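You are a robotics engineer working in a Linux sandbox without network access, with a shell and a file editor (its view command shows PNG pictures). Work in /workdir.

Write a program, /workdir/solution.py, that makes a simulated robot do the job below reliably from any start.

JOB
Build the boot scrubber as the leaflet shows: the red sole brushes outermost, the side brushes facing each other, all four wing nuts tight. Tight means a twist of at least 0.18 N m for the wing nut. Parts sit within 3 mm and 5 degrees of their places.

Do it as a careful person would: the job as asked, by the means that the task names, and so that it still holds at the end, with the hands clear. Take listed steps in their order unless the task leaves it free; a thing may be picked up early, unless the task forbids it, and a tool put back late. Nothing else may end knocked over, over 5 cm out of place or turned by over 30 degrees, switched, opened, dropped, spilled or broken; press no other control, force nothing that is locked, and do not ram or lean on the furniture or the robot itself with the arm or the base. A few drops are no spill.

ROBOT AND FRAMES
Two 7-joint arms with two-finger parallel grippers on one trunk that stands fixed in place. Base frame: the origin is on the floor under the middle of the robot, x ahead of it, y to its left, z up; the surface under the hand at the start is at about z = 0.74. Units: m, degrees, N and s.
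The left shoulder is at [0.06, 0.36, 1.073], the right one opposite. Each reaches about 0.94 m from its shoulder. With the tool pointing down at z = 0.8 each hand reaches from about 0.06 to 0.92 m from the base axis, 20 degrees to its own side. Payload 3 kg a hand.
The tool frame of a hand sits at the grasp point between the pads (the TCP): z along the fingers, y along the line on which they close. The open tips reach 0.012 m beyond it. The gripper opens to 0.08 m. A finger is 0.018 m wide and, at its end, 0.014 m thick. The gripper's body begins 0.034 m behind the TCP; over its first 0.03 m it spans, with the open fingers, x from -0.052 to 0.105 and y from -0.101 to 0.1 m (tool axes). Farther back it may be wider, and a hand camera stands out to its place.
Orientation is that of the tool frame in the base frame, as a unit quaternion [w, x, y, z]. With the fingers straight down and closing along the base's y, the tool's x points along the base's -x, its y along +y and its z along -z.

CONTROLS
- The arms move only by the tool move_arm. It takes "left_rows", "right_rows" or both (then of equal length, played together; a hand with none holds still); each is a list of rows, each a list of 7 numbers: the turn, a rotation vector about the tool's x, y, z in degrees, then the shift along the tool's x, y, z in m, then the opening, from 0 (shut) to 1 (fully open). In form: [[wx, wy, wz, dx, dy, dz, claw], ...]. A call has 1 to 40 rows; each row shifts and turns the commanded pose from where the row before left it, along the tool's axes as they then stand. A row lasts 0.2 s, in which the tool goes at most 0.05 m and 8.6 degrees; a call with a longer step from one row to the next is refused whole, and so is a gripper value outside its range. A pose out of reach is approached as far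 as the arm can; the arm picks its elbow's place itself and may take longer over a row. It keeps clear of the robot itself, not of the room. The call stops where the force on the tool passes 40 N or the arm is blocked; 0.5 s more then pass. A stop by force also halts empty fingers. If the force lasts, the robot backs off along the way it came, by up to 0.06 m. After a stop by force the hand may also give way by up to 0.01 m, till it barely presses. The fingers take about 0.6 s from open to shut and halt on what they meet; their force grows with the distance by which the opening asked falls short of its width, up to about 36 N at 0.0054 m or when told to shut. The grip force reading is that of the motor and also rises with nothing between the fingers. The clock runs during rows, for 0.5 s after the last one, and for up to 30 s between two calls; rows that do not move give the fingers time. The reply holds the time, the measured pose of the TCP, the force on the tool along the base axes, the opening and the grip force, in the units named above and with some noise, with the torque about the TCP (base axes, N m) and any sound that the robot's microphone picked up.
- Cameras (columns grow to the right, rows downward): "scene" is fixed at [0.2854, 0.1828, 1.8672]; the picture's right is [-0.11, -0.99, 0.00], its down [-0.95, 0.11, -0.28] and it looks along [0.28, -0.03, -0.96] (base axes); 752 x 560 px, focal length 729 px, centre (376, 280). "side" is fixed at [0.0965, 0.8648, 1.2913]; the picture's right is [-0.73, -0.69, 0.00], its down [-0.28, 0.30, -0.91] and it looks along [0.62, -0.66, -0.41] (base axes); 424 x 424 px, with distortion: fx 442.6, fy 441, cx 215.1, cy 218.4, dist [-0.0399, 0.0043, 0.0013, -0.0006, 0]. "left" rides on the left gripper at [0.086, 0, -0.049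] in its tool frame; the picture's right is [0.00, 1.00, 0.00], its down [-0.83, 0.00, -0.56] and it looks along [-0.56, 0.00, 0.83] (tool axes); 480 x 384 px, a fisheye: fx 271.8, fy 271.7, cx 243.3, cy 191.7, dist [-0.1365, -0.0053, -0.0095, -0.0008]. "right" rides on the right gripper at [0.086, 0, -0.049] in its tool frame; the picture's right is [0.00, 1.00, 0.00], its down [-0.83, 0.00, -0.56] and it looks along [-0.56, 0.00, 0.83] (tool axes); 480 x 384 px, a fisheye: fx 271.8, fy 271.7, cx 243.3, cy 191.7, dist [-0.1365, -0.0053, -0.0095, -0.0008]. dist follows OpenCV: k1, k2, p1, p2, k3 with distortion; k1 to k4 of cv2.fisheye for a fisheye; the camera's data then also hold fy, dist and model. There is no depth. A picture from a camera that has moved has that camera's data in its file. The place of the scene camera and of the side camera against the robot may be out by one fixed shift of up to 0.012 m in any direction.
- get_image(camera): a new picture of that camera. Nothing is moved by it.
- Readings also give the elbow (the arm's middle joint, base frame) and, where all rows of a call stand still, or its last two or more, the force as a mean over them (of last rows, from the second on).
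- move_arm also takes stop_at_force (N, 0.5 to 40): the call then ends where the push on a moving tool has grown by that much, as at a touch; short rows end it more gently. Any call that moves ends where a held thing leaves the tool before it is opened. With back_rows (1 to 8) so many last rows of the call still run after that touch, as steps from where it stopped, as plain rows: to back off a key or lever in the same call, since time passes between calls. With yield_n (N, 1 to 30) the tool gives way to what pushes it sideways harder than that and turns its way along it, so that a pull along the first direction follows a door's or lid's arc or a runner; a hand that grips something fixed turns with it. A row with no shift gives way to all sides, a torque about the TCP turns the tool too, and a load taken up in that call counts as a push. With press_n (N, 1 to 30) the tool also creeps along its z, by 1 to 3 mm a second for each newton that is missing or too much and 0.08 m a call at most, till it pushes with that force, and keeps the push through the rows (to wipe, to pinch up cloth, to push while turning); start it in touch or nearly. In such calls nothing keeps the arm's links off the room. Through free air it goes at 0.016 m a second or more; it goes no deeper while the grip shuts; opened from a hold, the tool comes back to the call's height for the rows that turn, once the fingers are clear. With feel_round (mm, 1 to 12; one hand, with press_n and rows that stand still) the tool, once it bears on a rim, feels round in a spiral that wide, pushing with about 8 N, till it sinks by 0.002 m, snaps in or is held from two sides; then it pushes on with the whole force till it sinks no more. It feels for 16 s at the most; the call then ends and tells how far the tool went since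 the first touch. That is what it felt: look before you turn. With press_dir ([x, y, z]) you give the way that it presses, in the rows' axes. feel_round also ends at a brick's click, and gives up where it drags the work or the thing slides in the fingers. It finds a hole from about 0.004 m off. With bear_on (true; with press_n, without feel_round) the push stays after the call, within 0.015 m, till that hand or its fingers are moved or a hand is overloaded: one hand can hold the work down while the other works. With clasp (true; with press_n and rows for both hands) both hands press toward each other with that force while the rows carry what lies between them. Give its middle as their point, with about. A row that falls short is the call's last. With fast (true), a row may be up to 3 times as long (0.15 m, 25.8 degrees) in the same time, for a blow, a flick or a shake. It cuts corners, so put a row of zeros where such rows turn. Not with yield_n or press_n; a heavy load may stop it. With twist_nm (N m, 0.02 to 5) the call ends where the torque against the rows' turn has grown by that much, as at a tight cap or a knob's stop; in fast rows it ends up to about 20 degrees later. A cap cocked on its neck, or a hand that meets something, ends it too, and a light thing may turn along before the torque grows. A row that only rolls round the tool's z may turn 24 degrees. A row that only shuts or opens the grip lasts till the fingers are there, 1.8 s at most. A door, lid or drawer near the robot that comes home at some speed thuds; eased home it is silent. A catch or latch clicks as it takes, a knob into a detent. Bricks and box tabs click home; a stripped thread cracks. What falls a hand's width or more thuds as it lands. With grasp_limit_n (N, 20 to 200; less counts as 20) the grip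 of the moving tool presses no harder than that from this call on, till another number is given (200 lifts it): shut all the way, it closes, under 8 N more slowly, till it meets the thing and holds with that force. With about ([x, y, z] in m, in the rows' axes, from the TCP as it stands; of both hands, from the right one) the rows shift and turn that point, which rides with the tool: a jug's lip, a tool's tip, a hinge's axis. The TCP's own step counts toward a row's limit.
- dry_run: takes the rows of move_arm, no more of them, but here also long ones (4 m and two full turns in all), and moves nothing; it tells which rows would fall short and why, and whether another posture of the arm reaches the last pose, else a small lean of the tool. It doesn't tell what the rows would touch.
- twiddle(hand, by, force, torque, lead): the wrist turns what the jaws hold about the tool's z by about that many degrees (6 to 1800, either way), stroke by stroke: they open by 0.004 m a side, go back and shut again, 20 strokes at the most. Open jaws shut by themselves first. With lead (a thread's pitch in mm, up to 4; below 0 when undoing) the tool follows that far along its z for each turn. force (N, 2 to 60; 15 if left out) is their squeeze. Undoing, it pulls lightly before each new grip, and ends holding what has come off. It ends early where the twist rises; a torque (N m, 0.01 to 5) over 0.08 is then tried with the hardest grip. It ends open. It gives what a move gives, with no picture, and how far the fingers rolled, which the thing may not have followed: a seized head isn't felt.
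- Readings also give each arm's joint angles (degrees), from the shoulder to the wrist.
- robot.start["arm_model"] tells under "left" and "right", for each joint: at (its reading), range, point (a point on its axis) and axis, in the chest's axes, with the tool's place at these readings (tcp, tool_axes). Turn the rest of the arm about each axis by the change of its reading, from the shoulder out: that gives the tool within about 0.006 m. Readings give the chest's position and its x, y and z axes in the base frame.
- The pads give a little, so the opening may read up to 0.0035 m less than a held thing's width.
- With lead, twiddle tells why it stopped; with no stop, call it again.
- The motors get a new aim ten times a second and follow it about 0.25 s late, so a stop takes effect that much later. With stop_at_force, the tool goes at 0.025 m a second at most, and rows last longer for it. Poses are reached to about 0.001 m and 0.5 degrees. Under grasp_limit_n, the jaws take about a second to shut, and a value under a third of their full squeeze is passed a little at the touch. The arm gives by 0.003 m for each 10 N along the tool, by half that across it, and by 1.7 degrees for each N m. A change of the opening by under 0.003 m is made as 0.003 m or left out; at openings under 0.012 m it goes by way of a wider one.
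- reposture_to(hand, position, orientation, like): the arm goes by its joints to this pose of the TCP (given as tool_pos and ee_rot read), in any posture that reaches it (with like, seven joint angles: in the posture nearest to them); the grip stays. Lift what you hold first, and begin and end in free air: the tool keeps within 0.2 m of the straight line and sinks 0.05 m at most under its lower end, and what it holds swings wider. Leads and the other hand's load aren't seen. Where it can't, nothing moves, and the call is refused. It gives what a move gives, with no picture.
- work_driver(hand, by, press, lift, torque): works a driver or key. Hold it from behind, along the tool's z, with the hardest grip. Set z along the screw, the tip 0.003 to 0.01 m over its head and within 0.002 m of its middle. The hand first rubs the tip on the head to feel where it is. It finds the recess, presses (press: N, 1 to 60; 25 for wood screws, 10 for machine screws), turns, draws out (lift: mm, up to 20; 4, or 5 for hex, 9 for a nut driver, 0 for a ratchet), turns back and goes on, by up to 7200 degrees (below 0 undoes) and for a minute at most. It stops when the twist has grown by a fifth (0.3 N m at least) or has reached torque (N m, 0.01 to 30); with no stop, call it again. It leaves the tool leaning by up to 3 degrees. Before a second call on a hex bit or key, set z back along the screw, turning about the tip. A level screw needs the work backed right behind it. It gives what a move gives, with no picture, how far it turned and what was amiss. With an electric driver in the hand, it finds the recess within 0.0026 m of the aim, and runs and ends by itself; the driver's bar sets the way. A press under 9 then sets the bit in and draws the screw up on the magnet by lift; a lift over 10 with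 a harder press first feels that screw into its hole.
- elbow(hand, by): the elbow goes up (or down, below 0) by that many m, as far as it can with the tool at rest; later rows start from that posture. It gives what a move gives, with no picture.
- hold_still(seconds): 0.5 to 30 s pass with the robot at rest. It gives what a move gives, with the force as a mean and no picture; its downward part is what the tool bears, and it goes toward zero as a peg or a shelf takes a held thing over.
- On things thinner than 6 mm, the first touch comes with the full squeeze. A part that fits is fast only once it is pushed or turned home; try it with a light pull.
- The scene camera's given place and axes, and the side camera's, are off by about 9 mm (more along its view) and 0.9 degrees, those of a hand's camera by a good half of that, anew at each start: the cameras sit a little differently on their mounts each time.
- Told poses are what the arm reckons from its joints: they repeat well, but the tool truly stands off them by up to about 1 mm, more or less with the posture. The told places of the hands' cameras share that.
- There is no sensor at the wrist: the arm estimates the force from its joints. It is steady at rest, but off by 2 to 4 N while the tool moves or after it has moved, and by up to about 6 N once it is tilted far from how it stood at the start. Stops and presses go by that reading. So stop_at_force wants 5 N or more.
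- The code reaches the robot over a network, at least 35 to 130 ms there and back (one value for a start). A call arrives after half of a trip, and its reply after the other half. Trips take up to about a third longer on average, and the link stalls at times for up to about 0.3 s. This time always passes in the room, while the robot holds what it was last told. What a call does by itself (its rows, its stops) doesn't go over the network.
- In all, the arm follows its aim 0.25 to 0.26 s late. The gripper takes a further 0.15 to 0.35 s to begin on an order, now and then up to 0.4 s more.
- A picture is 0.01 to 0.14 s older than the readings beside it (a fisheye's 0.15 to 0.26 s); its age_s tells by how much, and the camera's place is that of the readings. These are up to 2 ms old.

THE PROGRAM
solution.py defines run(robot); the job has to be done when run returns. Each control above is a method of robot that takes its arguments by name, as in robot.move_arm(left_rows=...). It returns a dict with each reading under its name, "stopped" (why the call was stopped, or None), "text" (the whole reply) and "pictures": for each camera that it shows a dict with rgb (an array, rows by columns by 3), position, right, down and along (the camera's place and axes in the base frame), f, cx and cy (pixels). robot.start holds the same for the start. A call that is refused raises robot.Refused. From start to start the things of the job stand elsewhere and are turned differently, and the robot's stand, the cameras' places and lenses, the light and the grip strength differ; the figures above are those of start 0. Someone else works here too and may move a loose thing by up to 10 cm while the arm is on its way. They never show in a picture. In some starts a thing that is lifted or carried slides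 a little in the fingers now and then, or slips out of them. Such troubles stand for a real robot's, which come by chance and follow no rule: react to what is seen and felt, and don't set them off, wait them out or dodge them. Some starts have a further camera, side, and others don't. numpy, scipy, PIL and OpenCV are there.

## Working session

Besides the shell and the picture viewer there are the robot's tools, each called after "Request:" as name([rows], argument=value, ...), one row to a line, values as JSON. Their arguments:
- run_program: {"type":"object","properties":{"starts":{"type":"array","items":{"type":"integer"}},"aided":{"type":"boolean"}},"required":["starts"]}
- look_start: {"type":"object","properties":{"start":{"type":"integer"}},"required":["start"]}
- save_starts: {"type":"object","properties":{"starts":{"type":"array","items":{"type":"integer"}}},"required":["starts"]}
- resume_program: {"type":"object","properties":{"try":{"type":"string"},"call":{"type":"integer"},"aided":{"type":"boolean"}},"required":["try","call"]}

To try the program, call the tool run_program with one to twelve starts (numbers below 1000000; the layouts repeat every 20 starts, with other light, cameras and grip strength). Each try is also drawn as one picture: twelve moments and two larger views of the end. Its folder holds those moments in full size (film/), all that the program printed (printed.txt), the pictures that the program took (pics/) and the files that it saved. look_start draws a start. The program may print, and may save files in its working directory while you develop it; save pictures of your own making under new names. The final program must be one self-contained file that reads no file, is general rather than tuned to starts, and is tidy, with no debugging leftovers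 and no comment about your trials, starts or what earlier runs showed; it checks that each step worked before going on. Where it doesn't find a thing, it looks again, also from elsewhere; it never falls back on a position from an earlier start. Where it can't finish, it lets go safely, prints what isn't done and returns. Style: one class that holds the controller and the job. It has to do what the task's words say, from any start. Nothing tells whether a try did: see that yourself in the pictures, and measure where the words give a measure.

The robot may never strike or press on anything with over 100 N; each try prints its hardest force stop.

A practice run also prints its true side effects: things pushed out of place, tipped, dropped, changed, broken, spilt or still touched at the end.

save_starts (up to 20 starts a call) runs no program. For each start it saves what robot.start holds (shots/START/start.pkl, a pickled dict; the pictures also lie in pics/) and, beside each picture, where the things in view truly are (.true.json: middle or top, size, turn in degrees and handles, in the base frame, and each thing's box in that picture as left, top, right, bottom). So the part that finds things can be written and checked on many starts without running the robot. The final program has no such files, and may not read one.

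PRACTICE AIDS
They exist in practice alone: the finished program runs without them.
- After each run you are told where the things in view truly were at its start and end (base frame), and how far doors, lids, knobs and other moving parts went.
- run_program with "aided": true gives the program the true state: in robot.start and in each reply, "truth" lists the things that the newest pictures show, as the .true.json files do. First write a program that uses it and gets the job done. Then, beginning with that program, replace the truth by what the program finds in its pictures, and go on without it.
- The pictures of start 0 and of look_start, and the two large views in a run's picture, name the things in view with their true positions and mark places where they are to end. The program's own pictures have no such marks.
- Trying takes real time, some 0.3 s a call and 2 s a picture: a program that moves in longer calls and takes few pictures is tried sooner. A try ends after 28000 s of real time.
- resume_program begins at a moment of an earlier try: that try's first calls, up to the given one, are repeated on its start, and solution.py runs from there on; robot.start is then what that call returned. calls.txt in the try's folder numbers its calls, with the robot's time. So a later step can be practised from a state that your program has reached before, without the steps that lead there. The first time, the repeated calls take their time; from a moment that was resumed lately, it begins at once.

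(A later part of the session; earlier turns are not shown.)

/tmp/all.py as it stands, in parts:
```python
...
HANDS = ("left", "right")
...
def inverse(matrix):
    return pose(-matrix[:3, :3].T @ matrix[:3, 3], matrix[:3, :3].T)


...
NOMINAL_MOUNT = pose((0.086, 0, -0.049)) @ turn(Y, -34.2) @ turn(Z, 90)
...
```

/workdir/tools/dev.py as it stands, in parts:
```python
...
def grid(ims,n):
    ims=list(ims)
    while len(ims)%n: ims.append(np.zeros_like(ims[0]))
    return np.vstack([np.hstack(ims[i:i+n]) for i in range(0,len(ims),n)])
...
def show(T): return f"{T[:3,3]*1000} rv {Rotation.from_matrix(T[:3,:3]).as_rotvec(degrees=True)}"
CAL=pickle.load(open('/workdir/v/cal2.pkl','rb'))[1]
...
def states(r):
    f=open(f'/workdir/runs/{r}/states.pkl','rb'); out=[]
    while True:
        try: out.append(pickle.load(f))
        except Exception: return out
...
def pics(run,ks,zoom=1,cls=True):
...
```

```bash
cd /workdir/runs && awk '$1+0>=380 && $1+0<=1060 || /Could/' 015_start9/out.txt | cut -c1-210 | head -120
```

```text
Could not fit a clamp bar: the clamp bar does not go in.
387 c219 p68 inspect clamp bar 0.689 [ 451.9 -423.5  740. ][-0.  0.  0.] moved 1.637
387 c219 p68 plan right 4.413 1.0 [ 0.   0.  14.6][  -0. -180.   -0.] 0.04 (np.float64(3.362205374899409), 0.03, 0.034)
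390 c222 p69 last look 0.577 [-0.3  0.2 -0. ][ 0.   0.  -0.1]
400 c227 p70 hold clamp bar 0.62 0.46 [ 1.2 -0.  -2.8][-0. -0. -0.]
400 c227 p70 hover 0.558 [-1.   4.4  0. ][-0.  -0.   0.2]
411 c233 p72 base right [-0.2  0.1 -0. ][ 0. -0. -0.] 0.5
413 c235 p73 hold clamp bar 0.607 0.511 [ 0.1 -0.   0.1][-0.   0.3 -0. ]
413 c235 p73 hover 0.514 [-1.1  4.5  0. ][-0. -0.  0.]
424 c241 p75 base right [ 0.1  0.1 -0. ][0. 0. 0.] 0.505
426 c243 p76 hold clamp bar 0.592 0.483 [ 0.2 -0.  -0.4][ 0.  0. -0.]
426 c243 p76 hover 0.531 [-1.2  4.1  0. ][-0.  -0.   0.1]
Could not fit a clamp bar: the clamp bar does not go in.
479 c274 p84 survey ba67 le68 ma64 ma64 cl75 cl68 si66 si56 sp68 sp68 sp66 sp62 wi57 wi55 wi53 wi51 cpu 54
496 c280 p86 base left [ 0.1 -0.7 -0. ][-0.   0.   0.1] 0.631
496 c280 p86 sight clamp bar (0.13, '[ 0.6 -0.3  8.1][-0.1  0.8  0. ]') (0.12, '[0. 0. 0.][0. 0. 0.]')
508 c286 p88 base right [-1.8 -0.2 -0. ][ 0.  -0.   0.1] 0.507
508 c286 p88 sight yellow sole brush (0.66, '[0. 0. 0.][0. 0. 0.]')
508 c286 p88 sight yellow sole brush (0.62, '[0. 0. 0.][0. 0. 0.]')
508 c286 p88 sight red sole brush (0.65, '[0. 0. 0.][0. 0. 0.]')
508 c286 p88 sight red sole brush (0.63, '[0. 0. 0.][0. 0. 0.]')
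516 c290 p90 inspect clamp bar 0.694 [ 451.4 -423.1  740. ][-0.   0.  -0.1] moved 0.622
516 c290 p90 plan right 4.413 1.0 [-0.   0.  14.6][  0. 180.   0.] 0.04 (np.float64(3.362231144443573), 0.03, 0.034)
520 c293 p91 last look 0.583 [ 0.2  0.2 -0. ][-0.   0.  -0.2]
529 c298 p92 hold clamp bar 0.565 0.575 [-0.1 -0.  -2.5][-0. -0. -0.]
529 c298 p92 hover 0.554 [-0.7  4.4 -0. ][-0.  -0.   0.1]
535 c302 p94 base right [-0.2  0.2 -0. ][0. 0. 0.] 0.486
537 c304 p95 hold clamp bar 0.551 0.482 [-0.  0.  0.][0.  0.4 0. ]
537 c304 p95 hover 0.533 [-1.   4.9  0. ][-0. -0.  0.]
543 c308 p97 base right [ 0.2 -0.3 -0. ][-0.   0.  -0.1] 0.507
545 c310 p98 hold clamp bar 0.55 0.491 [-0. -0.  0.][-0. -0. -0.]
545 c310 p98 hover 0.523 [-0.9  5.4  0. ][-0. -0.  0.]
Could not fit a clamp bar: the clamp bar does not go in.
591 c340 p106 survey ba67 le77 ma66 ma65 cl74 cl66 si69 si64 sp72 sp68 sp67 sp64 wi58 wi57 wi57 wi55 cpu 69
612 c347 p108 base left [ 0.3 -0.6 -0. ][0.  0.  0.3] 0.656
612 c347 p108 sight clamp bar (0.13, '[ 0.2 -0.4  8.3][-0.1  0.4  0.1]') (0.12, '[0. 0. 0.][0. 0. 0.]')
625 c353 p110 base right [-1.7 -0.7 -0. ][0. 0. 0.] 0.496
625 c353 p110 sight yellow sole brush (0.66, '[0. 0. 0.][0. 0. 0.]')
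625 c353 p110 sight yellow sole brush (0.61, '[0. 0. 0.][0. 0. 0.]') (0.56, '[0.6 0.7 1.6][-0.9 -2.3  0.9]')
625 c353 p110 sight red sole brush (0.66, '[0. 0. 0.][0. 0. 0.]')
625 c353 p110 sight red sole brush (0.63, '[0. 0. 0.][0. 0. 0.]')
636 c360 p112 inspect clamp bar 0.69 [ 449.6 -423.4  740. ][-0.   0.  -0.1] moved 0.141
636 c360 p112 plan right 4.415 1.0 [-0.   0.  14.6][  0. 180.   0.] 0.04 (np.float64(3.363959175054288), 0.03, 0.034)
640 c363 p113 last look 0.578 [-0.3  0.2 -0. ][ 0.  -0.  -0.1]
Could not fit a clamp bar: the clamp bar slipped out of the right hand.
680 c391 p121 survey ba65 le73 ma70 ma69 cl84 cl68 si60 si60 sp72 sp72 sp71 sp64 wi62 wi58 wi55 wi51 cpu 82
699 c397 p123 base left [ 0.6 -0.4 -0. ][-0. -0. -0.] 0.579
699 c397 p123 sight clamp bar (0.79, '[0. 0. 0.][0. 0. 0.]') (0.72, '[-0.1 -0.   0.5][-0.6  0.5 -0. ]')
699 c397 p123 ====== clamp bar 5 cpu 82
712 c404 p125 base right [-0.4 -0.3 -0. ][-0.  -0.   0.1] 0.473
719 c408 p127 inspect clamp bar 0.65 [ 641.2 -186.6  748.7][ -0.  -0. -90.] moved 1.582
719 c408 p127 plan right 7.319 1.0 [ 0.   0.  14.6][180.   0.  -0.] 0.034 (np.float64(3.41131300151807), 0.03, 0.034)
722 c411 p128 last look 0.566 [-0.1  0.1 -0. ][-0. -0.  0.]
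730 c416 p129 hold clamp bar 0.598 0.516 [ 0.9 -0.1 -1.3][-0.   0.4 -0. ]
730 c416 p129 hover 0.587 [-0.5 -1.7 -0. ][-0.   0.  -0.1]
734 c418 p129 lowered 81.716 rim 82.0 fall 30.0
742 c419 p129 felt 17.216 [ 3.1 -2.  64.5][ 0.5 -0.3  0.2]
742 c419 p129 let go at 17.216
751 c425 p131 base right [-1.1  0.1 -0. ][ 0.  -0.   0.1] 0.468
751 c425 p131 sight clamp bar (0.69, '[0. 0. 0.][0. 0. 0.]')
751 c425 p131 ====== clamp bar 6 cpu 86
763 c431 p133 base left [ 1.1  0.1 -0. ][ 0.  -0.  -0.1] 0.534
775 c438 p135 inspect spacer 0.822 [787.8 229.9 748.7][ 0.  -0.  68.7] moved 0.367
775 c438 p135 plan left 3.26 0.2 [ 0. -0. 18.][-109.6 -142.8    0. ] 0.034 (np.float64(3.0386091798962864), 0.025, 0.028)
779 c441 p136 last look 0.773 [-0.  -0.1  0. ][ 0.  -0.  -0.1]
788 c446 p137 hold spacer 0.748 0.748 [-0.5  0.  -0.1][-0.  -0.1 -0. ]
788 c446 p137 hover 0.681 [-0.7  0.1  0. ][-0.  -0.   0.1]
794 c448 p137 lowered 26.205 rim 72.0 fall 25.0
794 c448 p137 let go at 26.205
802 c454 p139 base left [ 0.3 -0.1 -0. ][ 0. -0. -0.] 0.585
802 c454 p139 sight spacer (0.6, '[0. 0. 0.][0. 0. 0.]') (0.54, '[-0.1  0.  -0.2][-0.1 -0.1 -6.7]')
802 c454 p139 ====== spacer 7 cpu 88
810 c458 p141 inspect spacer 0.812 [727.9 247.7 748.7][   0.   -0. -122.] moved 0.379
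810 c458 p141 plan left 3.248 0.2 [-0.  0. 18.][-142.8  109.6   -0. ] 0.034 (np.float64(3.006396864401428), 0.025, 0.028)
814 c461 p142 last look 0.797 [-0.   0.1  0. ][-0.  -0.   0.1]
822 c466 p143 hold spacer 0.654 0.655 [-0.3 -0.   0.7][-0.  -0.2 -0. ]
822 c466 p143 hover 0.599 [-1.1  0.6 -0. ][-0.   0.   0.2]
828 c468 p143 lowered 25.102 rim 72.0 fall 25.0
828 c468 p143 let go at 25.102
836 c474 p145 base left [0.  0.2 0. ][-0.  -0.  -0.1] 0.612
836 c474 p145 sight spacer (0.68, '[0. 0. 0.][0. 0. 0.]') (0.62, '[0.1 0.  1.5][  0.2  -0.6 -26.2]')
836 c474 p145 ====== spacer 8 cpu 90
844 c478 p147 inspect spacer 0.773 [692.7 225.5 748.7][ 0.  0. -2.] moved 0.455
844 c478 p147 plan left 3.235 0.2 [ 0. -0. 18.][ -23.5 -178.5    0. ] 0.034 (np.float64(3.007364814095731), 0.025, 0.028)
848 c481 p148 last look 0.843 [0.  0.3 0. ][-0.   0.   0.2]
857 c486 p149 hold spacer 0.791 0.79 [-0.8 -0.   0.8][0.  1.3 0. ]
857 c486 p149 hover 0.617 [-0.8  0.  -0. ][-0.  -0.  -0.1]
863 c488 p149 lowered 25.243 rim 72.0 fall 25.0
863 c488 p149 let go at 25.243
872 c494 p151 base left [ 0.3 -0.1 -0. ][-0. -0.  0.] 0.618
872 c494 p151 sight spacer (0.55, '[0. 0. 0.][0. 0. 0.]') (0.49, '[-0.3  0.6 -1. ][  0.    0.  -23.1]')
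872 c494 p151 ====== spacer 9 cpu 92
879 c498 p153 inspect spacer 0.785 [528.  452.1 740. ][ -0.   -0.  -32.9] moved 0.277
879 c498 p153 plan left 3.251 0.2 [ 0.  0. 18.][  68.9 -166.3   -0. ] 0.034 (np.float64(3.04497124970156), 0.025, 0.028)
883 c501 p154 last look 0.762 [-0.1 -0.  -0. ][-0.  -0.  -0.2]
892 c506 p155 hold spacer 0.807 0.807 [-1.1 -0.   0.8][ 0.  -0.1  0. ]
892 c506 p155 hover 0.657 [-0.8  0.4  0. ][-0.  0. -0.]
898 c508 p155 lowered 24.214 rim 72.0 fall 25.0
898 c508 p155 let go at 24.214
906 c514 p157 base left [-0.2  0.1 -0. ][-0. -0.  0.] 0.612
906 c514 p157 sight spacer (0.57, '[0. 0. 0.][0. 0. 0.]')
906 c514 p157 ====== spacer 10 cpu 94
917 c520 p159 base right [-3.2 -0.4  0. ][-0.  0.  0.] 0.44
929 c527 p161 inspect side brush 0.542 [ 699.7 -186.1  748.7][ -0.  -0. -90.] moved 1.747
929 c527 p161 plan right 1.286 0.0 [ 0.  13.9 25. ][180.   0.  -0.] 0.068 (np.float64(0.3691511867957934), 0.0, 0.062)
931 c530 p162 last look 0.516 [ 0.3 -0.3 -0. ][-0. -0.  0.]
941 c535 p163 hold side brush 0.258 0.288 [-0.9 -0.   0.1][-0.  -0.8 -0. ]
941 c535 p163 hover 0.548 [-0.8  0.8 -0. ][-0.  0. -0.]
944 c537 p163 lowered 50.497 rim 50.0 fall 0.0
951 c538 p163 felt 0.697 [ 1.1  1.1 49.8][ 0.5 -2.1 -0.7]
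951 c538 p163 let go at 0.697
960 c544 p165 base right [ 1.4  0.2 -0. ][-0.  -0.   0.1] 0.481
960 c544 p165 sight side brush (0.5, '[0. 0. 0.][0. 0. 0.]')
960 c544 p165 ====== side brush 11 cpu 95
967 c548 p167 inspect side brush 0.562 [ 785.4 -184.   748.7][  0.   -0.  -90.1] moved 1.602
967 c548 p167 plan right 3.937 0.0 [  0.  -13.9  25. ][  -0. -180.   -0.] 0.068 (np.float64(0.4090291903428141), 0.0, 0.062)
974 c551 p168 last look 0.315 [-0.2  0.  -0. ][ 0.  -0.   0.1]
988 c556 p169 hold side brush 0.217 0.275 [ 1.3 -0.   0.9][0. 0. 0.]
988 c556 p169 hover 0.573 [-0.5 -1.2  0. ][ 0.  -0.  -0.4]
991 c558 p169 lowered 49.025 rim 50.0 fall 0.0
```

```bash
cd /workdir && cat tools/dev.py tools/rec.py | cut -c1-220
```

```text
import pickle, sys, glob, time
_src=''.join(open(f).read() for f in sorted(glob.glob('/workdir/src/[a-z]_*.py')))
exec(compile(_src,'solution_all','exec'))
np.set_printoptions(precision=2,suppress=True,linewidth=200)
SHAPES['wide mat']=shape([box((-135.5,135.5),(-142,142),(0,8.7),'mat')],spacing=8); SHAPES['square mat']=SHAPES[MAT]
def mkview(d,mount=NOMINAL_MOUNT):
    v=make_view(d,mount,d['read'][d['cam']+'_width']); v.tag=d['tag']; v.hand=d['cam']; v.truth=d['truth']; return v
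def overlay(view,items,zoom=3,crop=None,gain=1.3,match=None):
    im=cv2.resize(np.clip(view.rgb*gain,0,255).astype(np.uint8),None,fx=zoom,fy=zoom,interpolation=cv2.INTER_CUBIC)[:,:,::-1].copy()
    allp=[]
    for m,T in items:
        px=project(view,visible_edges(view,m,T)[0]); allp.append(px)
        for p in px: cv2.circle(im,tuple(int(round(v*16)) for v in (p+.5)*zoom-.5),12,(255,0,255),-1,cv2.LINE_AA,4)
    if crop:
        allp=np.vstack(allp); c=(allp.min(0)+allp.max(0))/2 if len(allp) else view.centre
        im=cv2.getRectSubPix(im,crop,tuple(float(round(x)) for x in c*zoom))
    return im
def grid(ims,n):
    ims=list(ims)
    while len(ims)%n: ims.append(np.zeros_like(ims[0]))
    return np.vstack([np.hstack(ims[i:i+n]) for i in range(0,len(ims),n)])
def load(r):
    f=open(glob.glob(f'/workdir/runs/{r}/log.pkl')[0],'rb'); x=pickle.load(f)
    if isinstance(x,list): return x
    out=[]; load.start=x['start']
    while True:
        try: out.append(pickle.load(f))
        except Exception: return out
def run_of(i): return ('007' if i<10 else '008')+f'_start{i}'
def truth_of(i): return pickle.load(open(f'/workdir/runs/{run_of(i)}/truth.pkl','rb'))

KIND={'scrubber base':('base',0,(0,0,55)),'soft sole brush':('yellow sole brush',0,(0,0,16)),'stiff sole brush':('red sole brush',0,(0,0,16)),'clamp bar':('clamp bar',90,(0,0,5)),'side brush':('side brush',-90,(0,14,18))
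def truth_pose(t,tilt=None):
    f,dy,c=KIND[t['name']]
    return pose(t['centre'])@turn(Z,t['yaw'])@(tilt if tilt is not None else turn(X,t['tilt']))@turn(Z,dy)@shift(*(-np.array(c)*MM))
def show(T): return f"{T[:3,3]*1000} rv {Rotation.from_matrix(T[:3,:3]).as_rotvec(degrees=True)}"
CAL=pickle.load(open('/workdir/v/cal2.pkl','rb'))[1]
def views_of(i,tags=('survey',),nominal=False):
    return [mkview(d,NOMINAL_MOUNT if nominal else CAL[(i,d['cam'])][0]) for d in load(run_of(i)) if tags is None or d['tag'] in tags]
def cviews(i,tags=('survey',),nominal=False):
    W={}
    for d in load(run_of(i)):
        if d['tag']=='survey': W.setdefault(d['cam'],[]).append(wood_colour(d['rgb']))
    V=views_of(i,tags,nominal)
    for v in V: read_colours(v,np.median(W[v.hand],0))
    return V
def classpic(v):
    cols=dict(wood=(60,100,140),mat=(40,50,70),tan=(255,0,255),green=(0,160,0),brown=(0,60,255),yellow=(0,255,255),red=(0,0,160),black=(160,0,0),pale=(150,255,150),grey=(255,255,255),steel=(255,255,0),dark=(255,100,0),pa
    c=v.colours.astype(np.float32)/255; k=c.argmax(0)
    return (np.array([cols[n] for n in COLOURS])[k]*c.max(0)[...,None]*(.4+.6*v.clear[...,None])).astype(np.uint8)
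def drawmap(V,things,z=.752,cell=.002,box=(1.0,.3,.62,-.62),labels=True):
    xs=np.arange(box[0],box[1],-cell); ys=np.arange(box[2],box[3],-cell)
    P=np.stack([*np.meshgrid(xs,ys,indexing='ij'),np.full((len(xs),len(ys)),z)],-1); acc=0;W=0
    for v in V:
        px=project(v,apply(inverse(v.camera),P.reshape(-1,3))).reshape(len(xs),-1,2); ok=sample(v.clear.astype(np.float32),px)>.99
        r=P-v.camera[:3,3]; w=ok*(np.abs(r[...,2])/np.linalg.norm(r,axis=-1))**40+1e-30
        acc=acc+sample(v.rgb,px)*w[...,None]; W=W+w
    im=(acc/W[...,None]).astype(np.uint8)[:,:,::-1].copy()
    f=lambda p:np.column_stack([(box[2]-p[:,1])/cell,(box[0]-p[:,0])/cell]).round().astype(np.int32)
    for t in things:
        for b in t.model.solids: cv2.polylines(im,[cv2.convexHull(f(apply(t.pose,b.corners)))],True,(255,0,255) if t.kind!=NUT else (255,255,0),1)
        if labels: cv2.putText(im,'%.0f'%(100*t.merit),tuple(int(x) for x in f(t.pose[None,:3,3])[0]+[8,-6]),0,.4,(255,255,255))
    return im
def compare(i,things):
    out=[]
    for t in truth_of(i):
        k=KIND[t['name']][0]; c=[x for x in things if x.kind==k]
        C=np.array(t['centre']); cen=np.array(KIND[t['name']][2])*MM
        if not c: out.append((k,None,None)); continue
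        x=min(c,key=lambda x:np.linalg.norm(apply(x.pose,cen)-C)); e=(apply(x.pose,cen)-C)/MM
        tl=angle_between(x.pose[:3,2],Z); dt=min(abs(tl-t['tilt']),abs(180-tl-t['tilt']) if k in(BAR,SPACER,SIDE) else 999)
        out.append((k,e,dt))
    return out

def states(r):
    f=open(f'/workdir/runs/{r}/states.pkl','rb'); out=[]
    while True:
        try: out.append(pickle.load(f))
        except Exception: return out
def state_at(S,call):
    s=[x for x in S if x['call']<=call][-1]; mk=lambda t:t and thing_at(t['kind'],t['pose'],t['merit'])
    o=Record(**s); o.base=mk(s['base']); o.scenery=list(map(mk,s['scenery'])); o.loose=list(map(mk,s['loose'])); o.held={h:mk(t) for h,t in s['held'].items()}
    o.fitted=[Record(**p) for p in s['fitted']]
    o.assembly=[o.base]+[thing_at(p.kind,o.base.pose@p.pose) for p in o.fitted] if o.base else []
    o.things=o.assembly+o.scenery+o.loose
    return o
def view_at(L,k,s):
    d=L[k]; v=mkview(d,s.mount[d['cam']]); read_colours(v,s.wood[d['cam']]); v.call=d['call']
    if s.held[d['cam']]: v.held=[(s.held[d['cam']].model.solids,v.tool@s.held[d['cam']].pose)]
    return v
def pics(run,ks,zoom=1,cls=True):
    L=load(run); S=states(run); ims=[]
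    for k in ks:
        s=state_at(S,L[k]['call']); v=view_at(L,k,s)
        items=[(t.model,t.pose) for t in s.things if t.kind not in (LEAFLET,)]+[(t.model,v.tool@t.pose) for t in [s.held[v.hand]] if t]
        ims.append(overlay(v,items,zoom,gain=1.0))
        if cls: ims.append(cv2.resize(classpic(v),None,fx=zoom,fy=zoom))
    return ims
"""development wrapper: records pictures and calls, sends prints to out.txt"""
import pickle, sys, time, traceback, numpy as np
class Rec:
    def __init__(s,robot):
        s.r=robot; s.start=robot.start; s.Refused=robot.Refused; s.last=robot.start; s.n=0; s.np=0; s.tag=''; s.t0=time.time()
        s.f=open('log.pkl','wb'); s.calls=open('calls2.txt','w',buffering=1); s.truth=robot.start.get('truth')
        pickle.dump(dict(start={k:v for k,v in robot.start.items() if k!='pictures'}),s.f)
    def __getattr__(s,name):
        def f(**k):
            r=getattr(s.r,name)(**k); s.n+=1
            if name=='get_image':
                c=k['camera']; d=dict(r['pictures'][c]); s.truth=r.get('truth')
                d.update(cam=c,tag=s.tag,truth=s.truth,call=s.n,read={a:b for a,b in s.last.items() if a not in('pictures','truth','text','arm_model')})
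                pickle.dump(d,s.f); s.f.flush(); print(s.n,'pic',c,'#%d'%s.np,s.tag,file=s.calls); s.np+=1
            elif name=='dry_run': print(s.n,name,r['text'][:150],file=s.calls)
            else:
                s.last=r; h=k.get('hand') or ('left' if 'left_rows' in k else 'right')
                extra={a:b for a,b in r.items() if a not in s.start and a!='truth' and 'allow' not in a and 'mean' not in a}
                print(s.n,r['clock'],name,h[0],len(k.get(h+'_rows',[])),{a:b for a,b in k.items() if 'rows' not in a or a=='back_rows'} or '',r[h+'_tool_pos'],'w',r[h+'_width'],r[h+'_grasp_force'],'F',r[h+'_contact_force
            return r
        return f
def main(fn,robot):
    out=sys.stdout; sys.stdout=open('out.txt','w',buffering=1); r=Rec(robot)
    try: fn(r)
    except Exception: traceback.print_exc(file=sys.stdout); print('CRASH',traceback.format_exc()[-200:],file=out)
    print('real %.0f s, cpu %.0f s, calls %d, pics %d'%(time.time()-r.t0,time.process_time(),r.n,r.np)); sys.stdout=out
```

```bash
cd /workdir && head -45 runs/015_start9/out.txt | cut -c1-190; cat src/d_find.py
```

```text
53 c37 p14 survey ba60 le77 ma65 ma62 re66 re62 ye68 ye60 cl74 cl71 si68 si63 sp68 sp68 sp67 sp61 wi55 wi55 wi52 wi52 cpu 14
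53 c37 p14 fetch [-100.   -0.    0.][0. 0. 0.]
80 c44 p16 base left [-0. -0.  0.][-0.  0.  0.] 0.664
102 c54 p18 base left [-2.8 -2.5  0. ][-0.   0.   0.6] 0.666
114 c61 p20 inspect yellow sole brush 0.693 [576.7 278.6 748.7][ -0.   -0.  -94.4] moved 0.329
114 c61 p20 plan left 1.345 0.2 [ 0.  0. 15.][  -0. -180.   -0.] 0.042 (np.float64(0.6700672941998576), 0.0, 0.036000000000000004)
115 c64 p21 last look 0.663 [ 0.  -0.1  0. ][ 0. -0. -0.]
127 c69 p22 hold yellow sole brush 0.677 0.689 [-0.   0.  -0.6][-0.  -0.1  0. ]
127 c69 p22 hover 0.682 [-1.  0.  0.][-0.   0.  -0.5]
130 c71 p22 lowered 0.227 rim 8.0 fall 0.0
130 c71 p22 let go at 0.227
139 c77 p24 base left [-0.1 -0.1 -0. ][-0.  0.  0.] 0.683
139 c77 p24 sight yellow sole brush (0.6, '[0. 0. 0.][0. 0. 0.]') (0.57, '[ 0.1 -0.1  0.6][ 2.1 -0.   0.1]')
139 c77 p24 ====== yellow sole brush 1 cpu 16
146 c81 p26 inspect yellow sole brush 0.682 [793.3 387.7 748.7][ -0.  -0. -90.] moved 0.695
146 c81 p26 plan left 6.962 1.0 [-0.   0.  18.6][  0. 180.   0.] 0.042 (np.float64(5.449718077903873), 0.003, 0.03)
149 c84 p27 last look 0.676 [0.  0.1 0. ][-0. -0. -0.]
161 c89 p28 hold yellow sole brush 0.69 0.69 [-0.1  0.  -0.5][-0.  0. -0.]
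161 c89 p28 hover 0.494 [-1.2 -0.1  0. ][-0.  -0.  -0.5]
164 c91 p28 lowered 3.312 rim 8.0 fall 3.0
164 c91 p28 let go at 3.312
173 c97 p30 base left [ 0.   0.3 -0. ][-0.   0.   0.1] 0.678
173 c97 p30 sight yellow sole brush (0.67, '[0. 0. 0.][0. 0. 0.]') (0.63, '[0.  0.  0.6][ 1.3 -0.  -0.2]')
173 c97 p30 ====== yellow sole brush 2 cpu 18
182 c101 p32 inspect red sole brush 0.66 [727.5 387.8 748.7][-0.  0. 90.] moved 0.241
182 c101 p32 plan left 7.503 1.0 [ 0.   0.  18.6][180.   0.  -0.] 0.042 (np.float64(5.489969598497365), 0.003, 0.03)
184 c104 p33 last look 0.679 [0.1 0.  0. ][-0.  -0.  -0.1]
196 c109 p34 hold red sole brush 0.685 0.693 [-0.3  0.  -0.6][-0.  -0.2  0. ]
196 c109 p34 hover 0.479 [-0.7  0.2 -0. ][ 0.   0.  -0.3]
198 c111 p34 lowered 2.996 rim 8.0 fall 3.0
198 c111 p34 let go at 2.996
208 c117 p36 base left [-0.  -0.5 -0. ][-0.  -0.  -0.1] 0.605
208 c117 p36 sight red sole brush (0.61, '[0. 0. 0.][0. 0. 0.]') (0.55, '[ 0.   0.4 -0.3][ 0.7 -0.4 -0.3]')
208 c117 p36 ====== red sole brush 3 cpu 21
215 c121 p38 inspect red sole brush 0.64 [666.5 368.8 748.7][-0.   0.  83.2] moved 0.718
215 c121 p38 plan left 6.97 1.0 [ 0.   0.  18.6][180.   0.  -0.] 0.042 (np.float64(5.4275390128215335), 0.003, 0.03)
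218 c124 p39 last look 0.663 [0.  0.1 0. ][-0. -0. -0.]
230 c129 p40 hold red sole brush 0.704 0.704 [-0.4 -0.   0. ][ 0. -0. -0.]
230 c129 p40 hover 0.442 [-0.9  0.2  0. ][-0.  -0.  -0.1]
233 c131 p40 lowered 2.371 rim 8.0 fall 3.0
233 c131 p40 let go at 2.371
242 c137 p42 base left [ 0.2  0.4 -0. ][ 0.  -0.   0.1] 0.644
242 c137 p42 sight red sole brush (0.66, '[0. 0. 0.][0. 0. 0.]') (0.6, '[ 0.   0.1 -0.3][ 0.2 -0.1  0. ]')
242 c137 p42 ====== red sole brush 4 cpu 23
255 c143 p44 base right [-2.3 -0.1 -0. ][ 0. -0.  0.] 0.48


# ---------------------------------------------------------------- finding things by their colours

# Middle and spread of red against green, blue against green and brightness, as logarithms relative to the table's wood.
COLOURS = {
    "wood": (0.0, 0.005, -0.1, 0.04, 0.035, 0.35), "mat": (-0.02, 0.14, -0.5, 0.04, 0.045, 0.3),
    "tan": (-0.01, -0.09, 0.0, 0.04, 0.045, 0.35), "green": (-0.66, 0.14, -0.5, 0.14, 0.08, 0.45),
    "brown": (0.07, 0.02, -1.1, 0.06, 0.1, 0.35), "yellow": (-0.01, -1.2, -0.3, 0.09, 0.35, 0.45),
    "red": (0.85, 0.27, -0.6, 0.18, 0.1, 0.4), "black": (0.0, 0.45, -1.8, 0.3, 0.15, 0.35),
    "pale": (-0.18, 0.2, -0.35, 0.06, 0.08, 0.35), "grey": (-0.25, 0.31, 0.15, 0.05, 0.06, 0.35),
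    "steel": (-0.23, 0.33, -0.35, 0.06, 0.07, 0.4), "dark": (-0.21, 0.42, -1.1, 0.1, 0.1, 0.33),
    "paper": (-0.22, 0.22, 0.4, 0.05, 0.07, 0.3),
}
CHANNEL = {name: index for index, name in enumerate(COLOURS)}
GROUNDS = ("wood", "mat", "tan", "green")
NEUTRALS = ("black", "pale", "grey", "steel", "dark", "paper", "shade")


def log_colours(rgb):
    red, green, blue = np.log(cv2.GaussianBlur(rgb.astype(np.float32), (0, 0), 0.8) + 6).transpose(2, 0, 1)
    return np.dstack([red - green, blue - green, (red + green + blue) / 3])


def wood_colour(rgb):
    colours = log_colours(rgb).reshape(-1, 3)[::7]
    colours = colours[(np.abs(colours[:, 0] - 0.28) < 0.18) & (np.abs(colours[:, 1] + 0.42) < 0.2)]
    return np.median(colours[colours[:, 2] > np.median(colours[:, 2])], axis=0)


def classify(rgb, wood):
    """For each material, how surely each pixel shows it rather than what things lie on, from 0 to 255."""
    red, blue, light = (log_colours(rgb) - wood).transpose(2, 0, 1).astype(np.float32)
    features = (red, blue - 0.12 * light, light)
    fits = np.array([1 / (1 + sum(((f - middle) / spread) ** 2 for f, middle, spread in zip(features, row, row[3:])) / 8)
                     for row in COLOURS.values()]) ** 2
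    fits = fits * fits * fits
    ground = sum(fits[CHANNEL[name]] for name in GROUNDS)
    totals = np.array([ground if name in GROUNDS else ground + fits[CHANNEL[name]] for name in COLOURS])
    return (255 * fits / (totals + 0.01)).astype(np.uint8)


def covered(view, blockers, margin):
    """The mask of those pixels of a view in which lists of solids, each with its pose, would show."""
    height, width = view.rgb.shape[:2]
    flat = (np.dstack(np.meshgrid(np.arange(1.5, width, 4), np.arange(1.5, height, 4))).reshape(-1, 2) - view.centre) / view.focal
    angles = np.linspace(0, 1.3, 60)
    radii = (project(view, np.column_stack([np.sin(angles), 0 * angles, np.cos(angles)]))[:, 0] - view.centre[0]) / view.focal[0]
    angles = np.interp(np.linalg.norm(flat, axis=1), radii, angles)[:, None]
    rays = np.hstack([unit(flat) * np.sin(angles), np.cos(angles)])
    mask = np.zeros(len(rays), bool)
    for solids, where in blockers:
        camera = inverse(where) @ view.camera
        mask |= hidden_by(solids, camera[:3, 3], apply(camera, rays), margin)
    return cv2.resize(mask.reshape(height // 4, -1).astype(np.uint8) * 255, (width, height)) > 127


def read_colours(view, wood):
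    height, width = view.rgb.shape[:2]
    view.colours = classify(view.rgb, wood)
    view.clear = in_picture(view, np.dstack(np.meshgrid(np.arange(width), np.arange(height))))
    view.clear &= ~covered(view, [(gripper_solids(round(view.width, 3)), view.tool)], 2 * MM)


def without(view, things, materials):
    """The view with the colours taken out that known things would lend to these materials."""
    alike = set(materials) | (set(NEUTRALS) if set(materials) & set(NEUTRALS) else set())
    solids = [([body for body in thing.model.obstacles if body.material in alike], thing.pose) for thing in things]
    return Record(**{**vars(view), "colours": view.colours * ~covered(view, solids, 1.5 * MM)})


def colours_at(view, points, channels):
    """How surely the view shows points of its frame in those materials, and whether it shows them at all."""
    height, width = view.clear.shape
    pixels = (project(view, points) + 0.5).astype(np.int32)
    index = np.clip(pixels[..., 1], 0, height - 1) * width + np.clip(pixels[..., 0], 0, width - 1)
    return view.colours.take(index + channels * (height * width)) / np.float32(255), view.clear.take(index)


def colour_plan(views, points, material):
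    """How surely points are of a material, by the views that see them from nearest and from most nearly above."""
    total, weight = 0, 1e-3
    for view in views:
        rays = points - view.camera[:3, 3]
        value, seen = colours_at(view, rays @ view.camera[:3, :3], CHANNEL[material])
        share = seen * (rays[..., 2] ** 2 / (rays ** 2).sum(-1)) ** 4
        total, weight = total + share * value, weight + share
    return total / weight


def likeness(views, model, poses):
    """For each pose, how well the views show the model's materials on its faces and not around them, from 0 to 1."""
    if len(poses) > 1000:
        return np.concatenate([likeness(views, model, part) for part in np.array_split(poses, len(poses) // 1000 + 1)])
    points, normals = model.patches[:, :3], (model.patches[:, 6:9], model.patches[:, 9:12])
    around = (normals[0] != normals[1]).any(1)
    channels = np.array([CHANNEL[name] for name in model.materials], np.int32)
    groups = np.column_stack([around] + [(channels == c) & ~around for c in np.unique(channels)]).astype(np.float32)
    mirrors = (channels == CHANNEL["steel"]) & ~around  # steel shows its own colour only where it faces up
    shown = np.where(mirrors, np.clip(2 * poses[:, 2, :3] @ normals[0].T, 0.1, 1), 1).astype(np.float32)
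    total = weight = 0
    for view in views:
        local = (inverse(view.camera) @ poses).astype(np.float32)
        eye = -(local[:, :3, 3, None] * local[:, :3, :3]).sum(1)
        span = np.linalg.norm(eye - model.middle, axis=1, keepdims=True).astype(np.float32)
        f1, f2 = (eye @ n.T - (points * n).sum(1) for n in normals)
        value, seen = colours_at(view, apply(local, points), channels)
        share = np.where(around, f1 * f2 < 0, np.maximum(f1, 0) / span) * seen * shown / span ** 3
        total, weight = total + (share * value) @ groups, weight + share @ groups
    faces = total[:, 1:] / (weight[:, 1:] + 0.05 * weight[:, 1:].sum(1, keepdims=True) + 20)
    return faces.prod(1) ** (1 / faces.shape[1]) * (1 - total[:, 0] / (weight[:, 0] + 1))


def edge_support(views, model, placed, blockers=()):
    """The share of the model's edges that the views show where they should be."""
    rows = np.vstack([edge_equations(view, *visible_edges(view, model, placed, blockers), 1, placed[:3, 3]) for view in views])
    share = np.linalg.norm(rows[:, 2:5], axis=1) ** 2
    return float(share @ (rows[:, 1] * np.exp(-0.5 * rows[:, 0] ** 2)) / (share.sum() + 1e7))


def tufts(views, placed):
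    """How clearly the views show the streaks of bristles where a side brush at this pose would have them."""
    top = 18 + 15 * np.sign(placed[2, 2])
    points, strengths = apply(placed, np.array(list(product(range(-75, 75), (17, 21, 25), [top]))) * MM), [0]
    for view in views:
        local = apply(inverse(view.camera), points[unhidden(view, points)])
        if len(local):
            pixels, normals = pixels_and_normals(view, local, placed[:3, 1] @ view.camera[:3, :3])
            strengths += list(edge_strength(view, pixels[:, None], normals)[:, 0])
    return np.mean(strengths)
```

```bash
cd /workdir && cat src/c_vision.py; cat > /tmp/t.py <<'P'
exec(open('/workdir/tools/dev.py').read())
ims=pics('015_start9',[69,70,71,128],zoom=2,cls=False)
cv2.imwrite('/workdir/v/a.png',grid(ims,2))
P
python /tmp/t.py
```

```text
# ---------------------------------------------------------------- pictures

EDGE_CONTRAST = 0.05


def project(view, points):
    """Pixels of points in the camera's frame."""
    radius = np.hypot(points[..., 0], points[..., 1]) + 1e-12
    theta = np.arctan2(radius, points[..., 2])
    t2, k = np.minimum(theta, 1.15) ** 2, view.dist
    scale = theta * (1 + t2 * (k[0] + t2 * (k[1] + t2 * (k[2] + t2 * k[3])))) / radius
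    return points[..., :2] * scale[..., None] * view.focal + view.centre


def in_picture(view, pixels, border=3):
    height, width = view.rgb.shape[:2]
    return ((np.linalg.norm(pixels - view.centre, axis=-1) < LENS_RADIUS - border) & (pixels[..., 1] > border)
            & (pixels[..., 1] < height - 1 - border) & (pixels[..., 0] > border) & (pixels[..., 0] < width - 1 - border))


def sample(image, pixels):
    """The image's values at an array of pixels with two leading dimensions."""
    pixels = pixels.astype(np.float32)
    return cv2.remap(image, pixels[..., 0], pixels[..., 1], cv2.INTER_LINEAR, borderMode=cv2.BORDER_REPLICATE)


def gradient_of(rgb):
    """The image's slopes to the right and downward, relative to its brightness."""
    smooth = cv2.GaussianBlur(rgb.astype(np.float32), (0, 0), 0.7)
    level = cv2.GaussianBlur(smooth.mean(2), (0, 0), 3)[..., None] + 25
    return [cv2.Scharr(smooth, -1, dx, 1 - dx, scale=1 / 32) / level for dx in (1, 0)]


def make_view(picture, mount, width):
    """A hand camera's picture with the tool's pose, the camera's true pose and the image's gradients."""
    axes = Rotation.from_matrix(np.column_stack([picture[k] for k in ("right", "down", "along")])).as_matrix()
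    tool = pose(picture["position"], axes) @ inverse(NOMINAL_MOUNT)
    return Record(rgb=picture["rgb"], gradient=gradient_of(picture["rgb"]), tool=tool, camera=tool @ mount, width=width, held=[],
                  focal=np.float32([picture["f"], picture["fy"]]), centre=np.float32([picture["cx"], picture["cy"]]),
                  dist=np.float32(picture["dist"]))


def unhidden(view, points, blockers=()):
    """Which points of the base frame lie in the picture, clear of the hand, of what it holds and of the blockers."""
    seen = in_picture(view, project(view, apply(inverse(view.camera), points)))
    for solids, where in [(gripper_solids(round(view.width, 3)), view.tool), *view.held, *blockers]:
        into = inverse(where)
        seen[seen] = ~hidden_by(solids, apply(into, view.camera[:3, 3]), apply(into, points[seen]), 0.8 * MM)
    return seen


def visible_edges(view, model, placed, blockers=()):
    """The points and tangents, in the camera's frame, of those edges of a placed model that a view shows."""
    local = inverse(view.camera) @ placed
    eye = inverse(local)[:3, 3]
    sight = unit(eye - model.points)
    f1, f2 = ((sight * normals).sum(1) for normals in model.faces)
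    index = np.flatnonzero(np.where(model.rounded, f1 * f2 < 0, np.maximum(f1, f2) > 0.08))
    index = index[unhidden(view, apply(placed, model.points[index]), blockers)]
    index = index[~hidden_by(model.solids, eye, model.points[index], -0.05 * MM)]
    return apply(local, model.points[index]), model.tangents[index] @ local[:3, :3].T


def pixels_and_normals(view, points, tangents):
    pixels = project(view, points)
    along = project(view, points + 0.1 * MM * tangents) - pixels
    return pixels, unit(along[:, ::-1] * [1, -1])


def edge_strength(view, pixels, normals):
    """The contrast across an edge at pixels (points by places by 2), less half of that along it."""
    gx, gy = (sample(g, pixels) for g in view.gradient)
    nx, ny = normals[:, 0, None, None], normals[:, 1, None, None]
    across = np.linalg.norm(gx * nx + gy * ny, axis=-1)
    return np.maximum(across - 0.5 * np.linalg.norm(gx * ny - gy * nx, axis=-1), 0)


def match_edges(view, points, tangents, reach):
    """For each edge point: the offset to the image's edge (pixels), its weight, and its slope with the point."""
    pixels, normals = pixels_and_normals(view, points, tangents)
    offsets = np.arange(-2 * reach - 1, 2 * reach + 1.1, 0.5)
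    strength = edge_strength(view, pixels[:, None] + offsets[:, None] * normals[:, None], normals)
    before, here, after = strength[:, :-2], strength[:, 1:-1], strength[:, 2:]
    merit = here / (here + EDGE_CONTRAST) * np.exp(-0.5 * (offsets[1:-1] / reach) ** 2) * (here > before) * (here >= after)
    best = (np.arange(len(points)), merit.argmax(1))
    fine = 0.25 * (after[best] - before[best]) / np.maximum(2 * here[best] - before[best] - after[best], 1e-9)
    weight = here[best] ** 2 / (here[best] ** 2 + EDGE_CONTRAST ** 2) * (merit[best] > 0)
    slope = np.column_stack([((project(view, points + 1e-5 * axis) - pixels) * normals).sum(1) / 1e-5 for axis in np.eye(3)])
    return offsets[1:-1][best[1]] + np.clip(fine, -0.25, 0.25), weight, slope


def edge_equations(view, points, tangents, reach, pivot):
    """Rows of offset, weight, slopes with a step of the thing about the pivot, and slopes with one of the camera."""
    if len(points) == 0:
        return np.zeros((0, 14))
    offset, weight, slope = match_edges(view, points, tangents, reach)
    outside = slope @ view.camera[:3, :3].T
    return np.column_stack([offset, weight, outside, np.cross(apply(view.camera, points) - pivot, outside),
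                            -slope, np.cross(slope, points)])


def solve_robustly(jacobian, offset, weight, stiffness, strain, scale):
    """The step that explains the offsets, held back by springs that are already strained."""
    step = np.zeros(jacobian.shape[1])
    for width in (3 * scale, 1.5 * scale, scale, scale):
        w = weight / (1 + ((offset - jacobian @ step) / width) ** 2) ** 2
        normal = jacobian.T @ (jacobian * w[:, None]) + stiffness
        step = np.linalg.solve(normal, jacobian.T @ (w * offset) - stiffness @ strain)
    return step


def springs(shifts, turns, frame=np.eye(4)):
    """The stiffness that lets a pose give by so many mm and degrees along and about the axes of a frame."""
    axes = np.kron(np.eye(2), frame[:3, :3])
    return axes * np.concatenate([np.multiply(shifts, MM), np.radians(turns)]) ** -2.0 @ axes.T


def stepped(placed, step, pivot):
    return pose(pivot) @ nudge(step) @ pose(-pivot) @ placed


def refine(views, model, placed, stiffness, reaches=(3, 2, 1), blockers=()):
    """The pose near the given one at which the model's edges lie on those in the views."""
    strain = np.zeros(6)
    for reach in reaches:
        pivot = apply(placed, model.middle)
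        rows = np.vstack([edge_equations(view, *visible_edges(view, model, placed, blockers), reach, pivot) for view in views])
        step = solve_robustly(rows[:, 2:8], rows[:, 0], rows[:, 1], stiffness, strain, max(0.6, reach / 2.5))
        placed, strain = stepped(placed, step, pivot), strain + step
    return placed


def slid(views, model, placed, way, span, blockers=()):
    """The pose shifted along a way, by up to the span, to where the model's edges meet the most contrast."""
    shifts, merit = np.linspace(-span, span, 41)[:, None] * way, np.zeros(41)
    for view in views:
        points, tangents = visible_edges(view, model, placed, blockers)
        if len(points):
            pixels = project(view, points[:, None] + shifts @ view.camera[:3, :3])
            strength = edge_strength(view, pixels, pixels_and_normals(view, points, tangents)[1])
            merit += (strength / (strength + EDGE_CONTRAST)).sum(0)
    return pose(shifts[merit.argmax()] * merit.any()) @ placed


def mount_from_fingers(view):
    """A first guess at the camera's true place, from where its picture shows the open fingers."""
    points, tangents = finger_lines(5)
    points, tangents = apply(inverse(NOMINAL_MOUNT), points), tangents @ NOMINAL_MOUNT[:3, :3]
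    across = np.arange(-12, 12.1, 0.8)
    shifts = np.array(list(product(across, across, np.arange(-24, 24.1, 1.5)))) * MM
    normals = pixels_and_normals(view, points, tangents)[1]
    merit = np.concatenate([np.sqrt(edge_strength(view, project(view, points[:, None] - part), normals)).mean(0)
                            for part in np.array_split(shifts, 8)])
    return NOMINAL_MOUNT @ pose(shifts[merit.argmax()])


def calibrate(views, fingers, mount, base):
    """The camera's mount and the base's pose that fit both the views of the base and the view of the fingers."""
    stiffness = np.diag(np.concatenate([np.diag(springs((20, 20, 0.5), (0.05, 0.05, 10))), np.diag(springs([5] * 3, [0.5] * 3))]))
    strain = np.zeros(12)
    for reach in (6, 4, 3, 2, 1.5, 1, 1):
        rows = []
        for view in views:
            view.camera = view.tool @ mount
            rows.append(edge_equations(view, *visible_edges(view, SHAPES["base"], base), reach, base[:3, 3]))
        points, tangents = finger_lines()
        own = edge_equations(fingers, apply(inverse(mount), points), tangents @ mount[:3, :3], min(reach, 2), base[:3, 3])
        rows = np.vstack([*rows, own * np.repeat([1, 3, 0, 1], [1, 1, 6, 6])])
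        step = solve_robustly(rows[:, 2:], rows[:, 0], rows[:, 1], stiffness, strain, max(0.6, reach / 2.5))
        base, mount, strain = stepped(base, step[:6], base[:3, 3]), mount @ nudge(step[6:]), strain + step
    return mount, base
```

View /workdir/v/a.png

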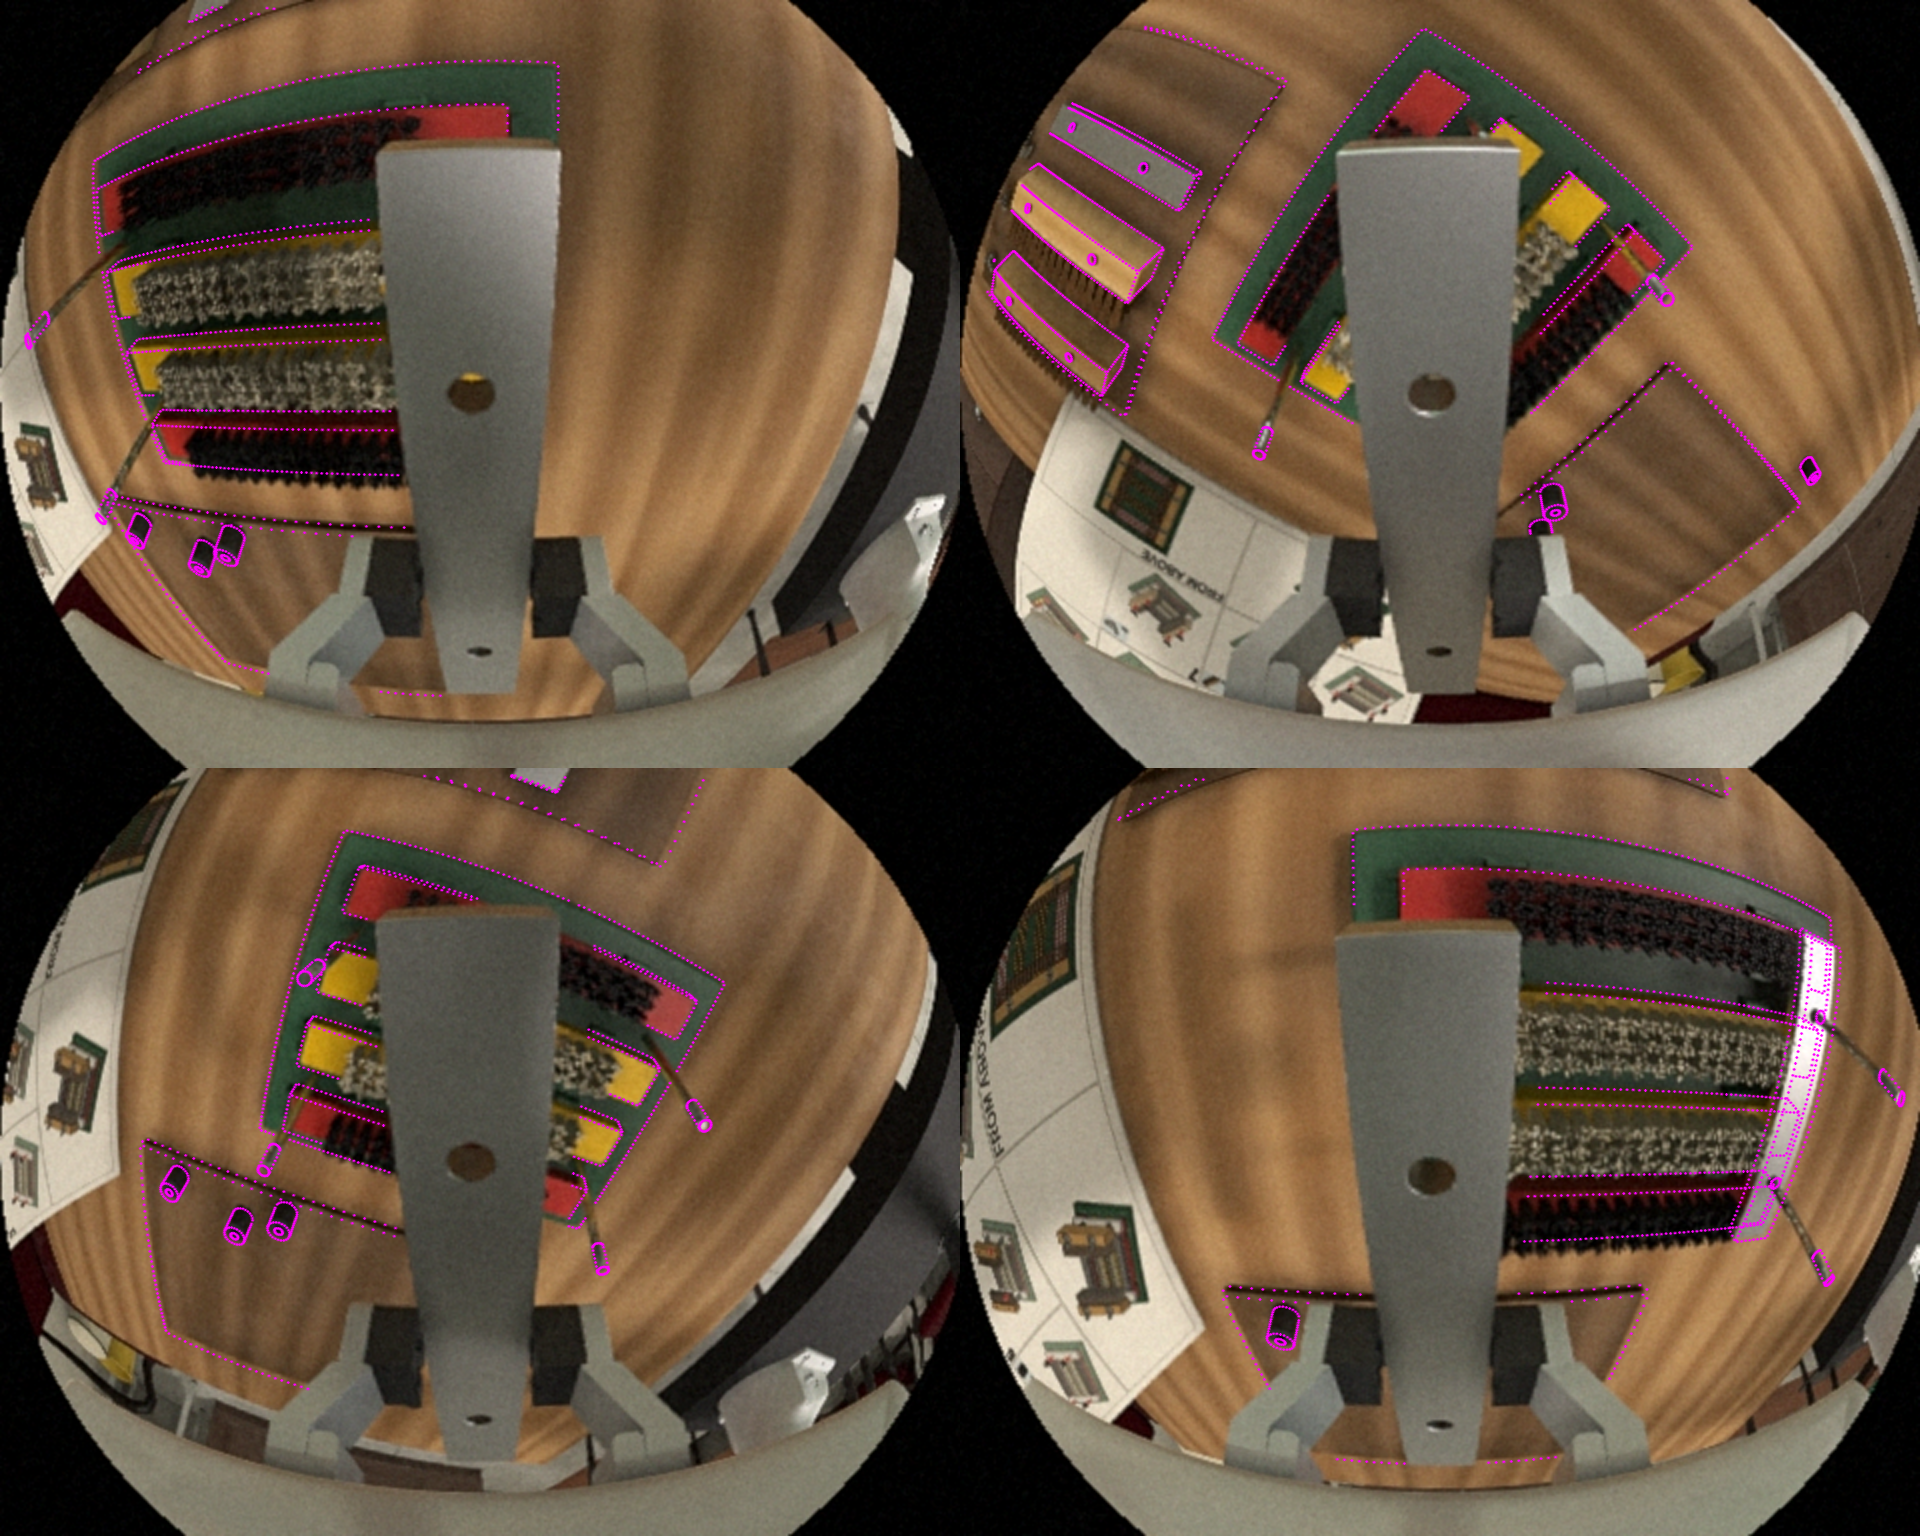

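```bash
cd /workdir && cat > /tmp/t.py <<'P'
exec(open('/workdir/tools/dev.py').read())
import os
for r in sorted(glob.glob('/workdir/runs/01[135]_*')):
    r=os.path.basename(r); i=int(r.split('start')[1])%20
    S=states(r); m=S[-1]['mount']
    out=open(f'/workdir/runs/{r}/out.txt').read().split('\n')
    for h in HANDS:
        mer=[float(l.split()[-1]) for l in out if f' base {h} ' in l]
        print(r,h[0],show(inverse(NOMINAL_MOUNT)@m[h]),'| vs CAL',show(inverse(CAL[(i,h)][0])@m[h]),'merit %.2f'%np.median(mer or [0]))
P
python /tmp/t.py
```

```text
Traceback (most recent call last):
  File "/tmp/t.py", line 5, in <module>
    S=states(r); m=S[-1]['mount']
  File "<string>", line 76, in states
FileNotFoundError: [Errno 2] No such file or directory: '/workdir/runs/011_start0/states.pkl'
```

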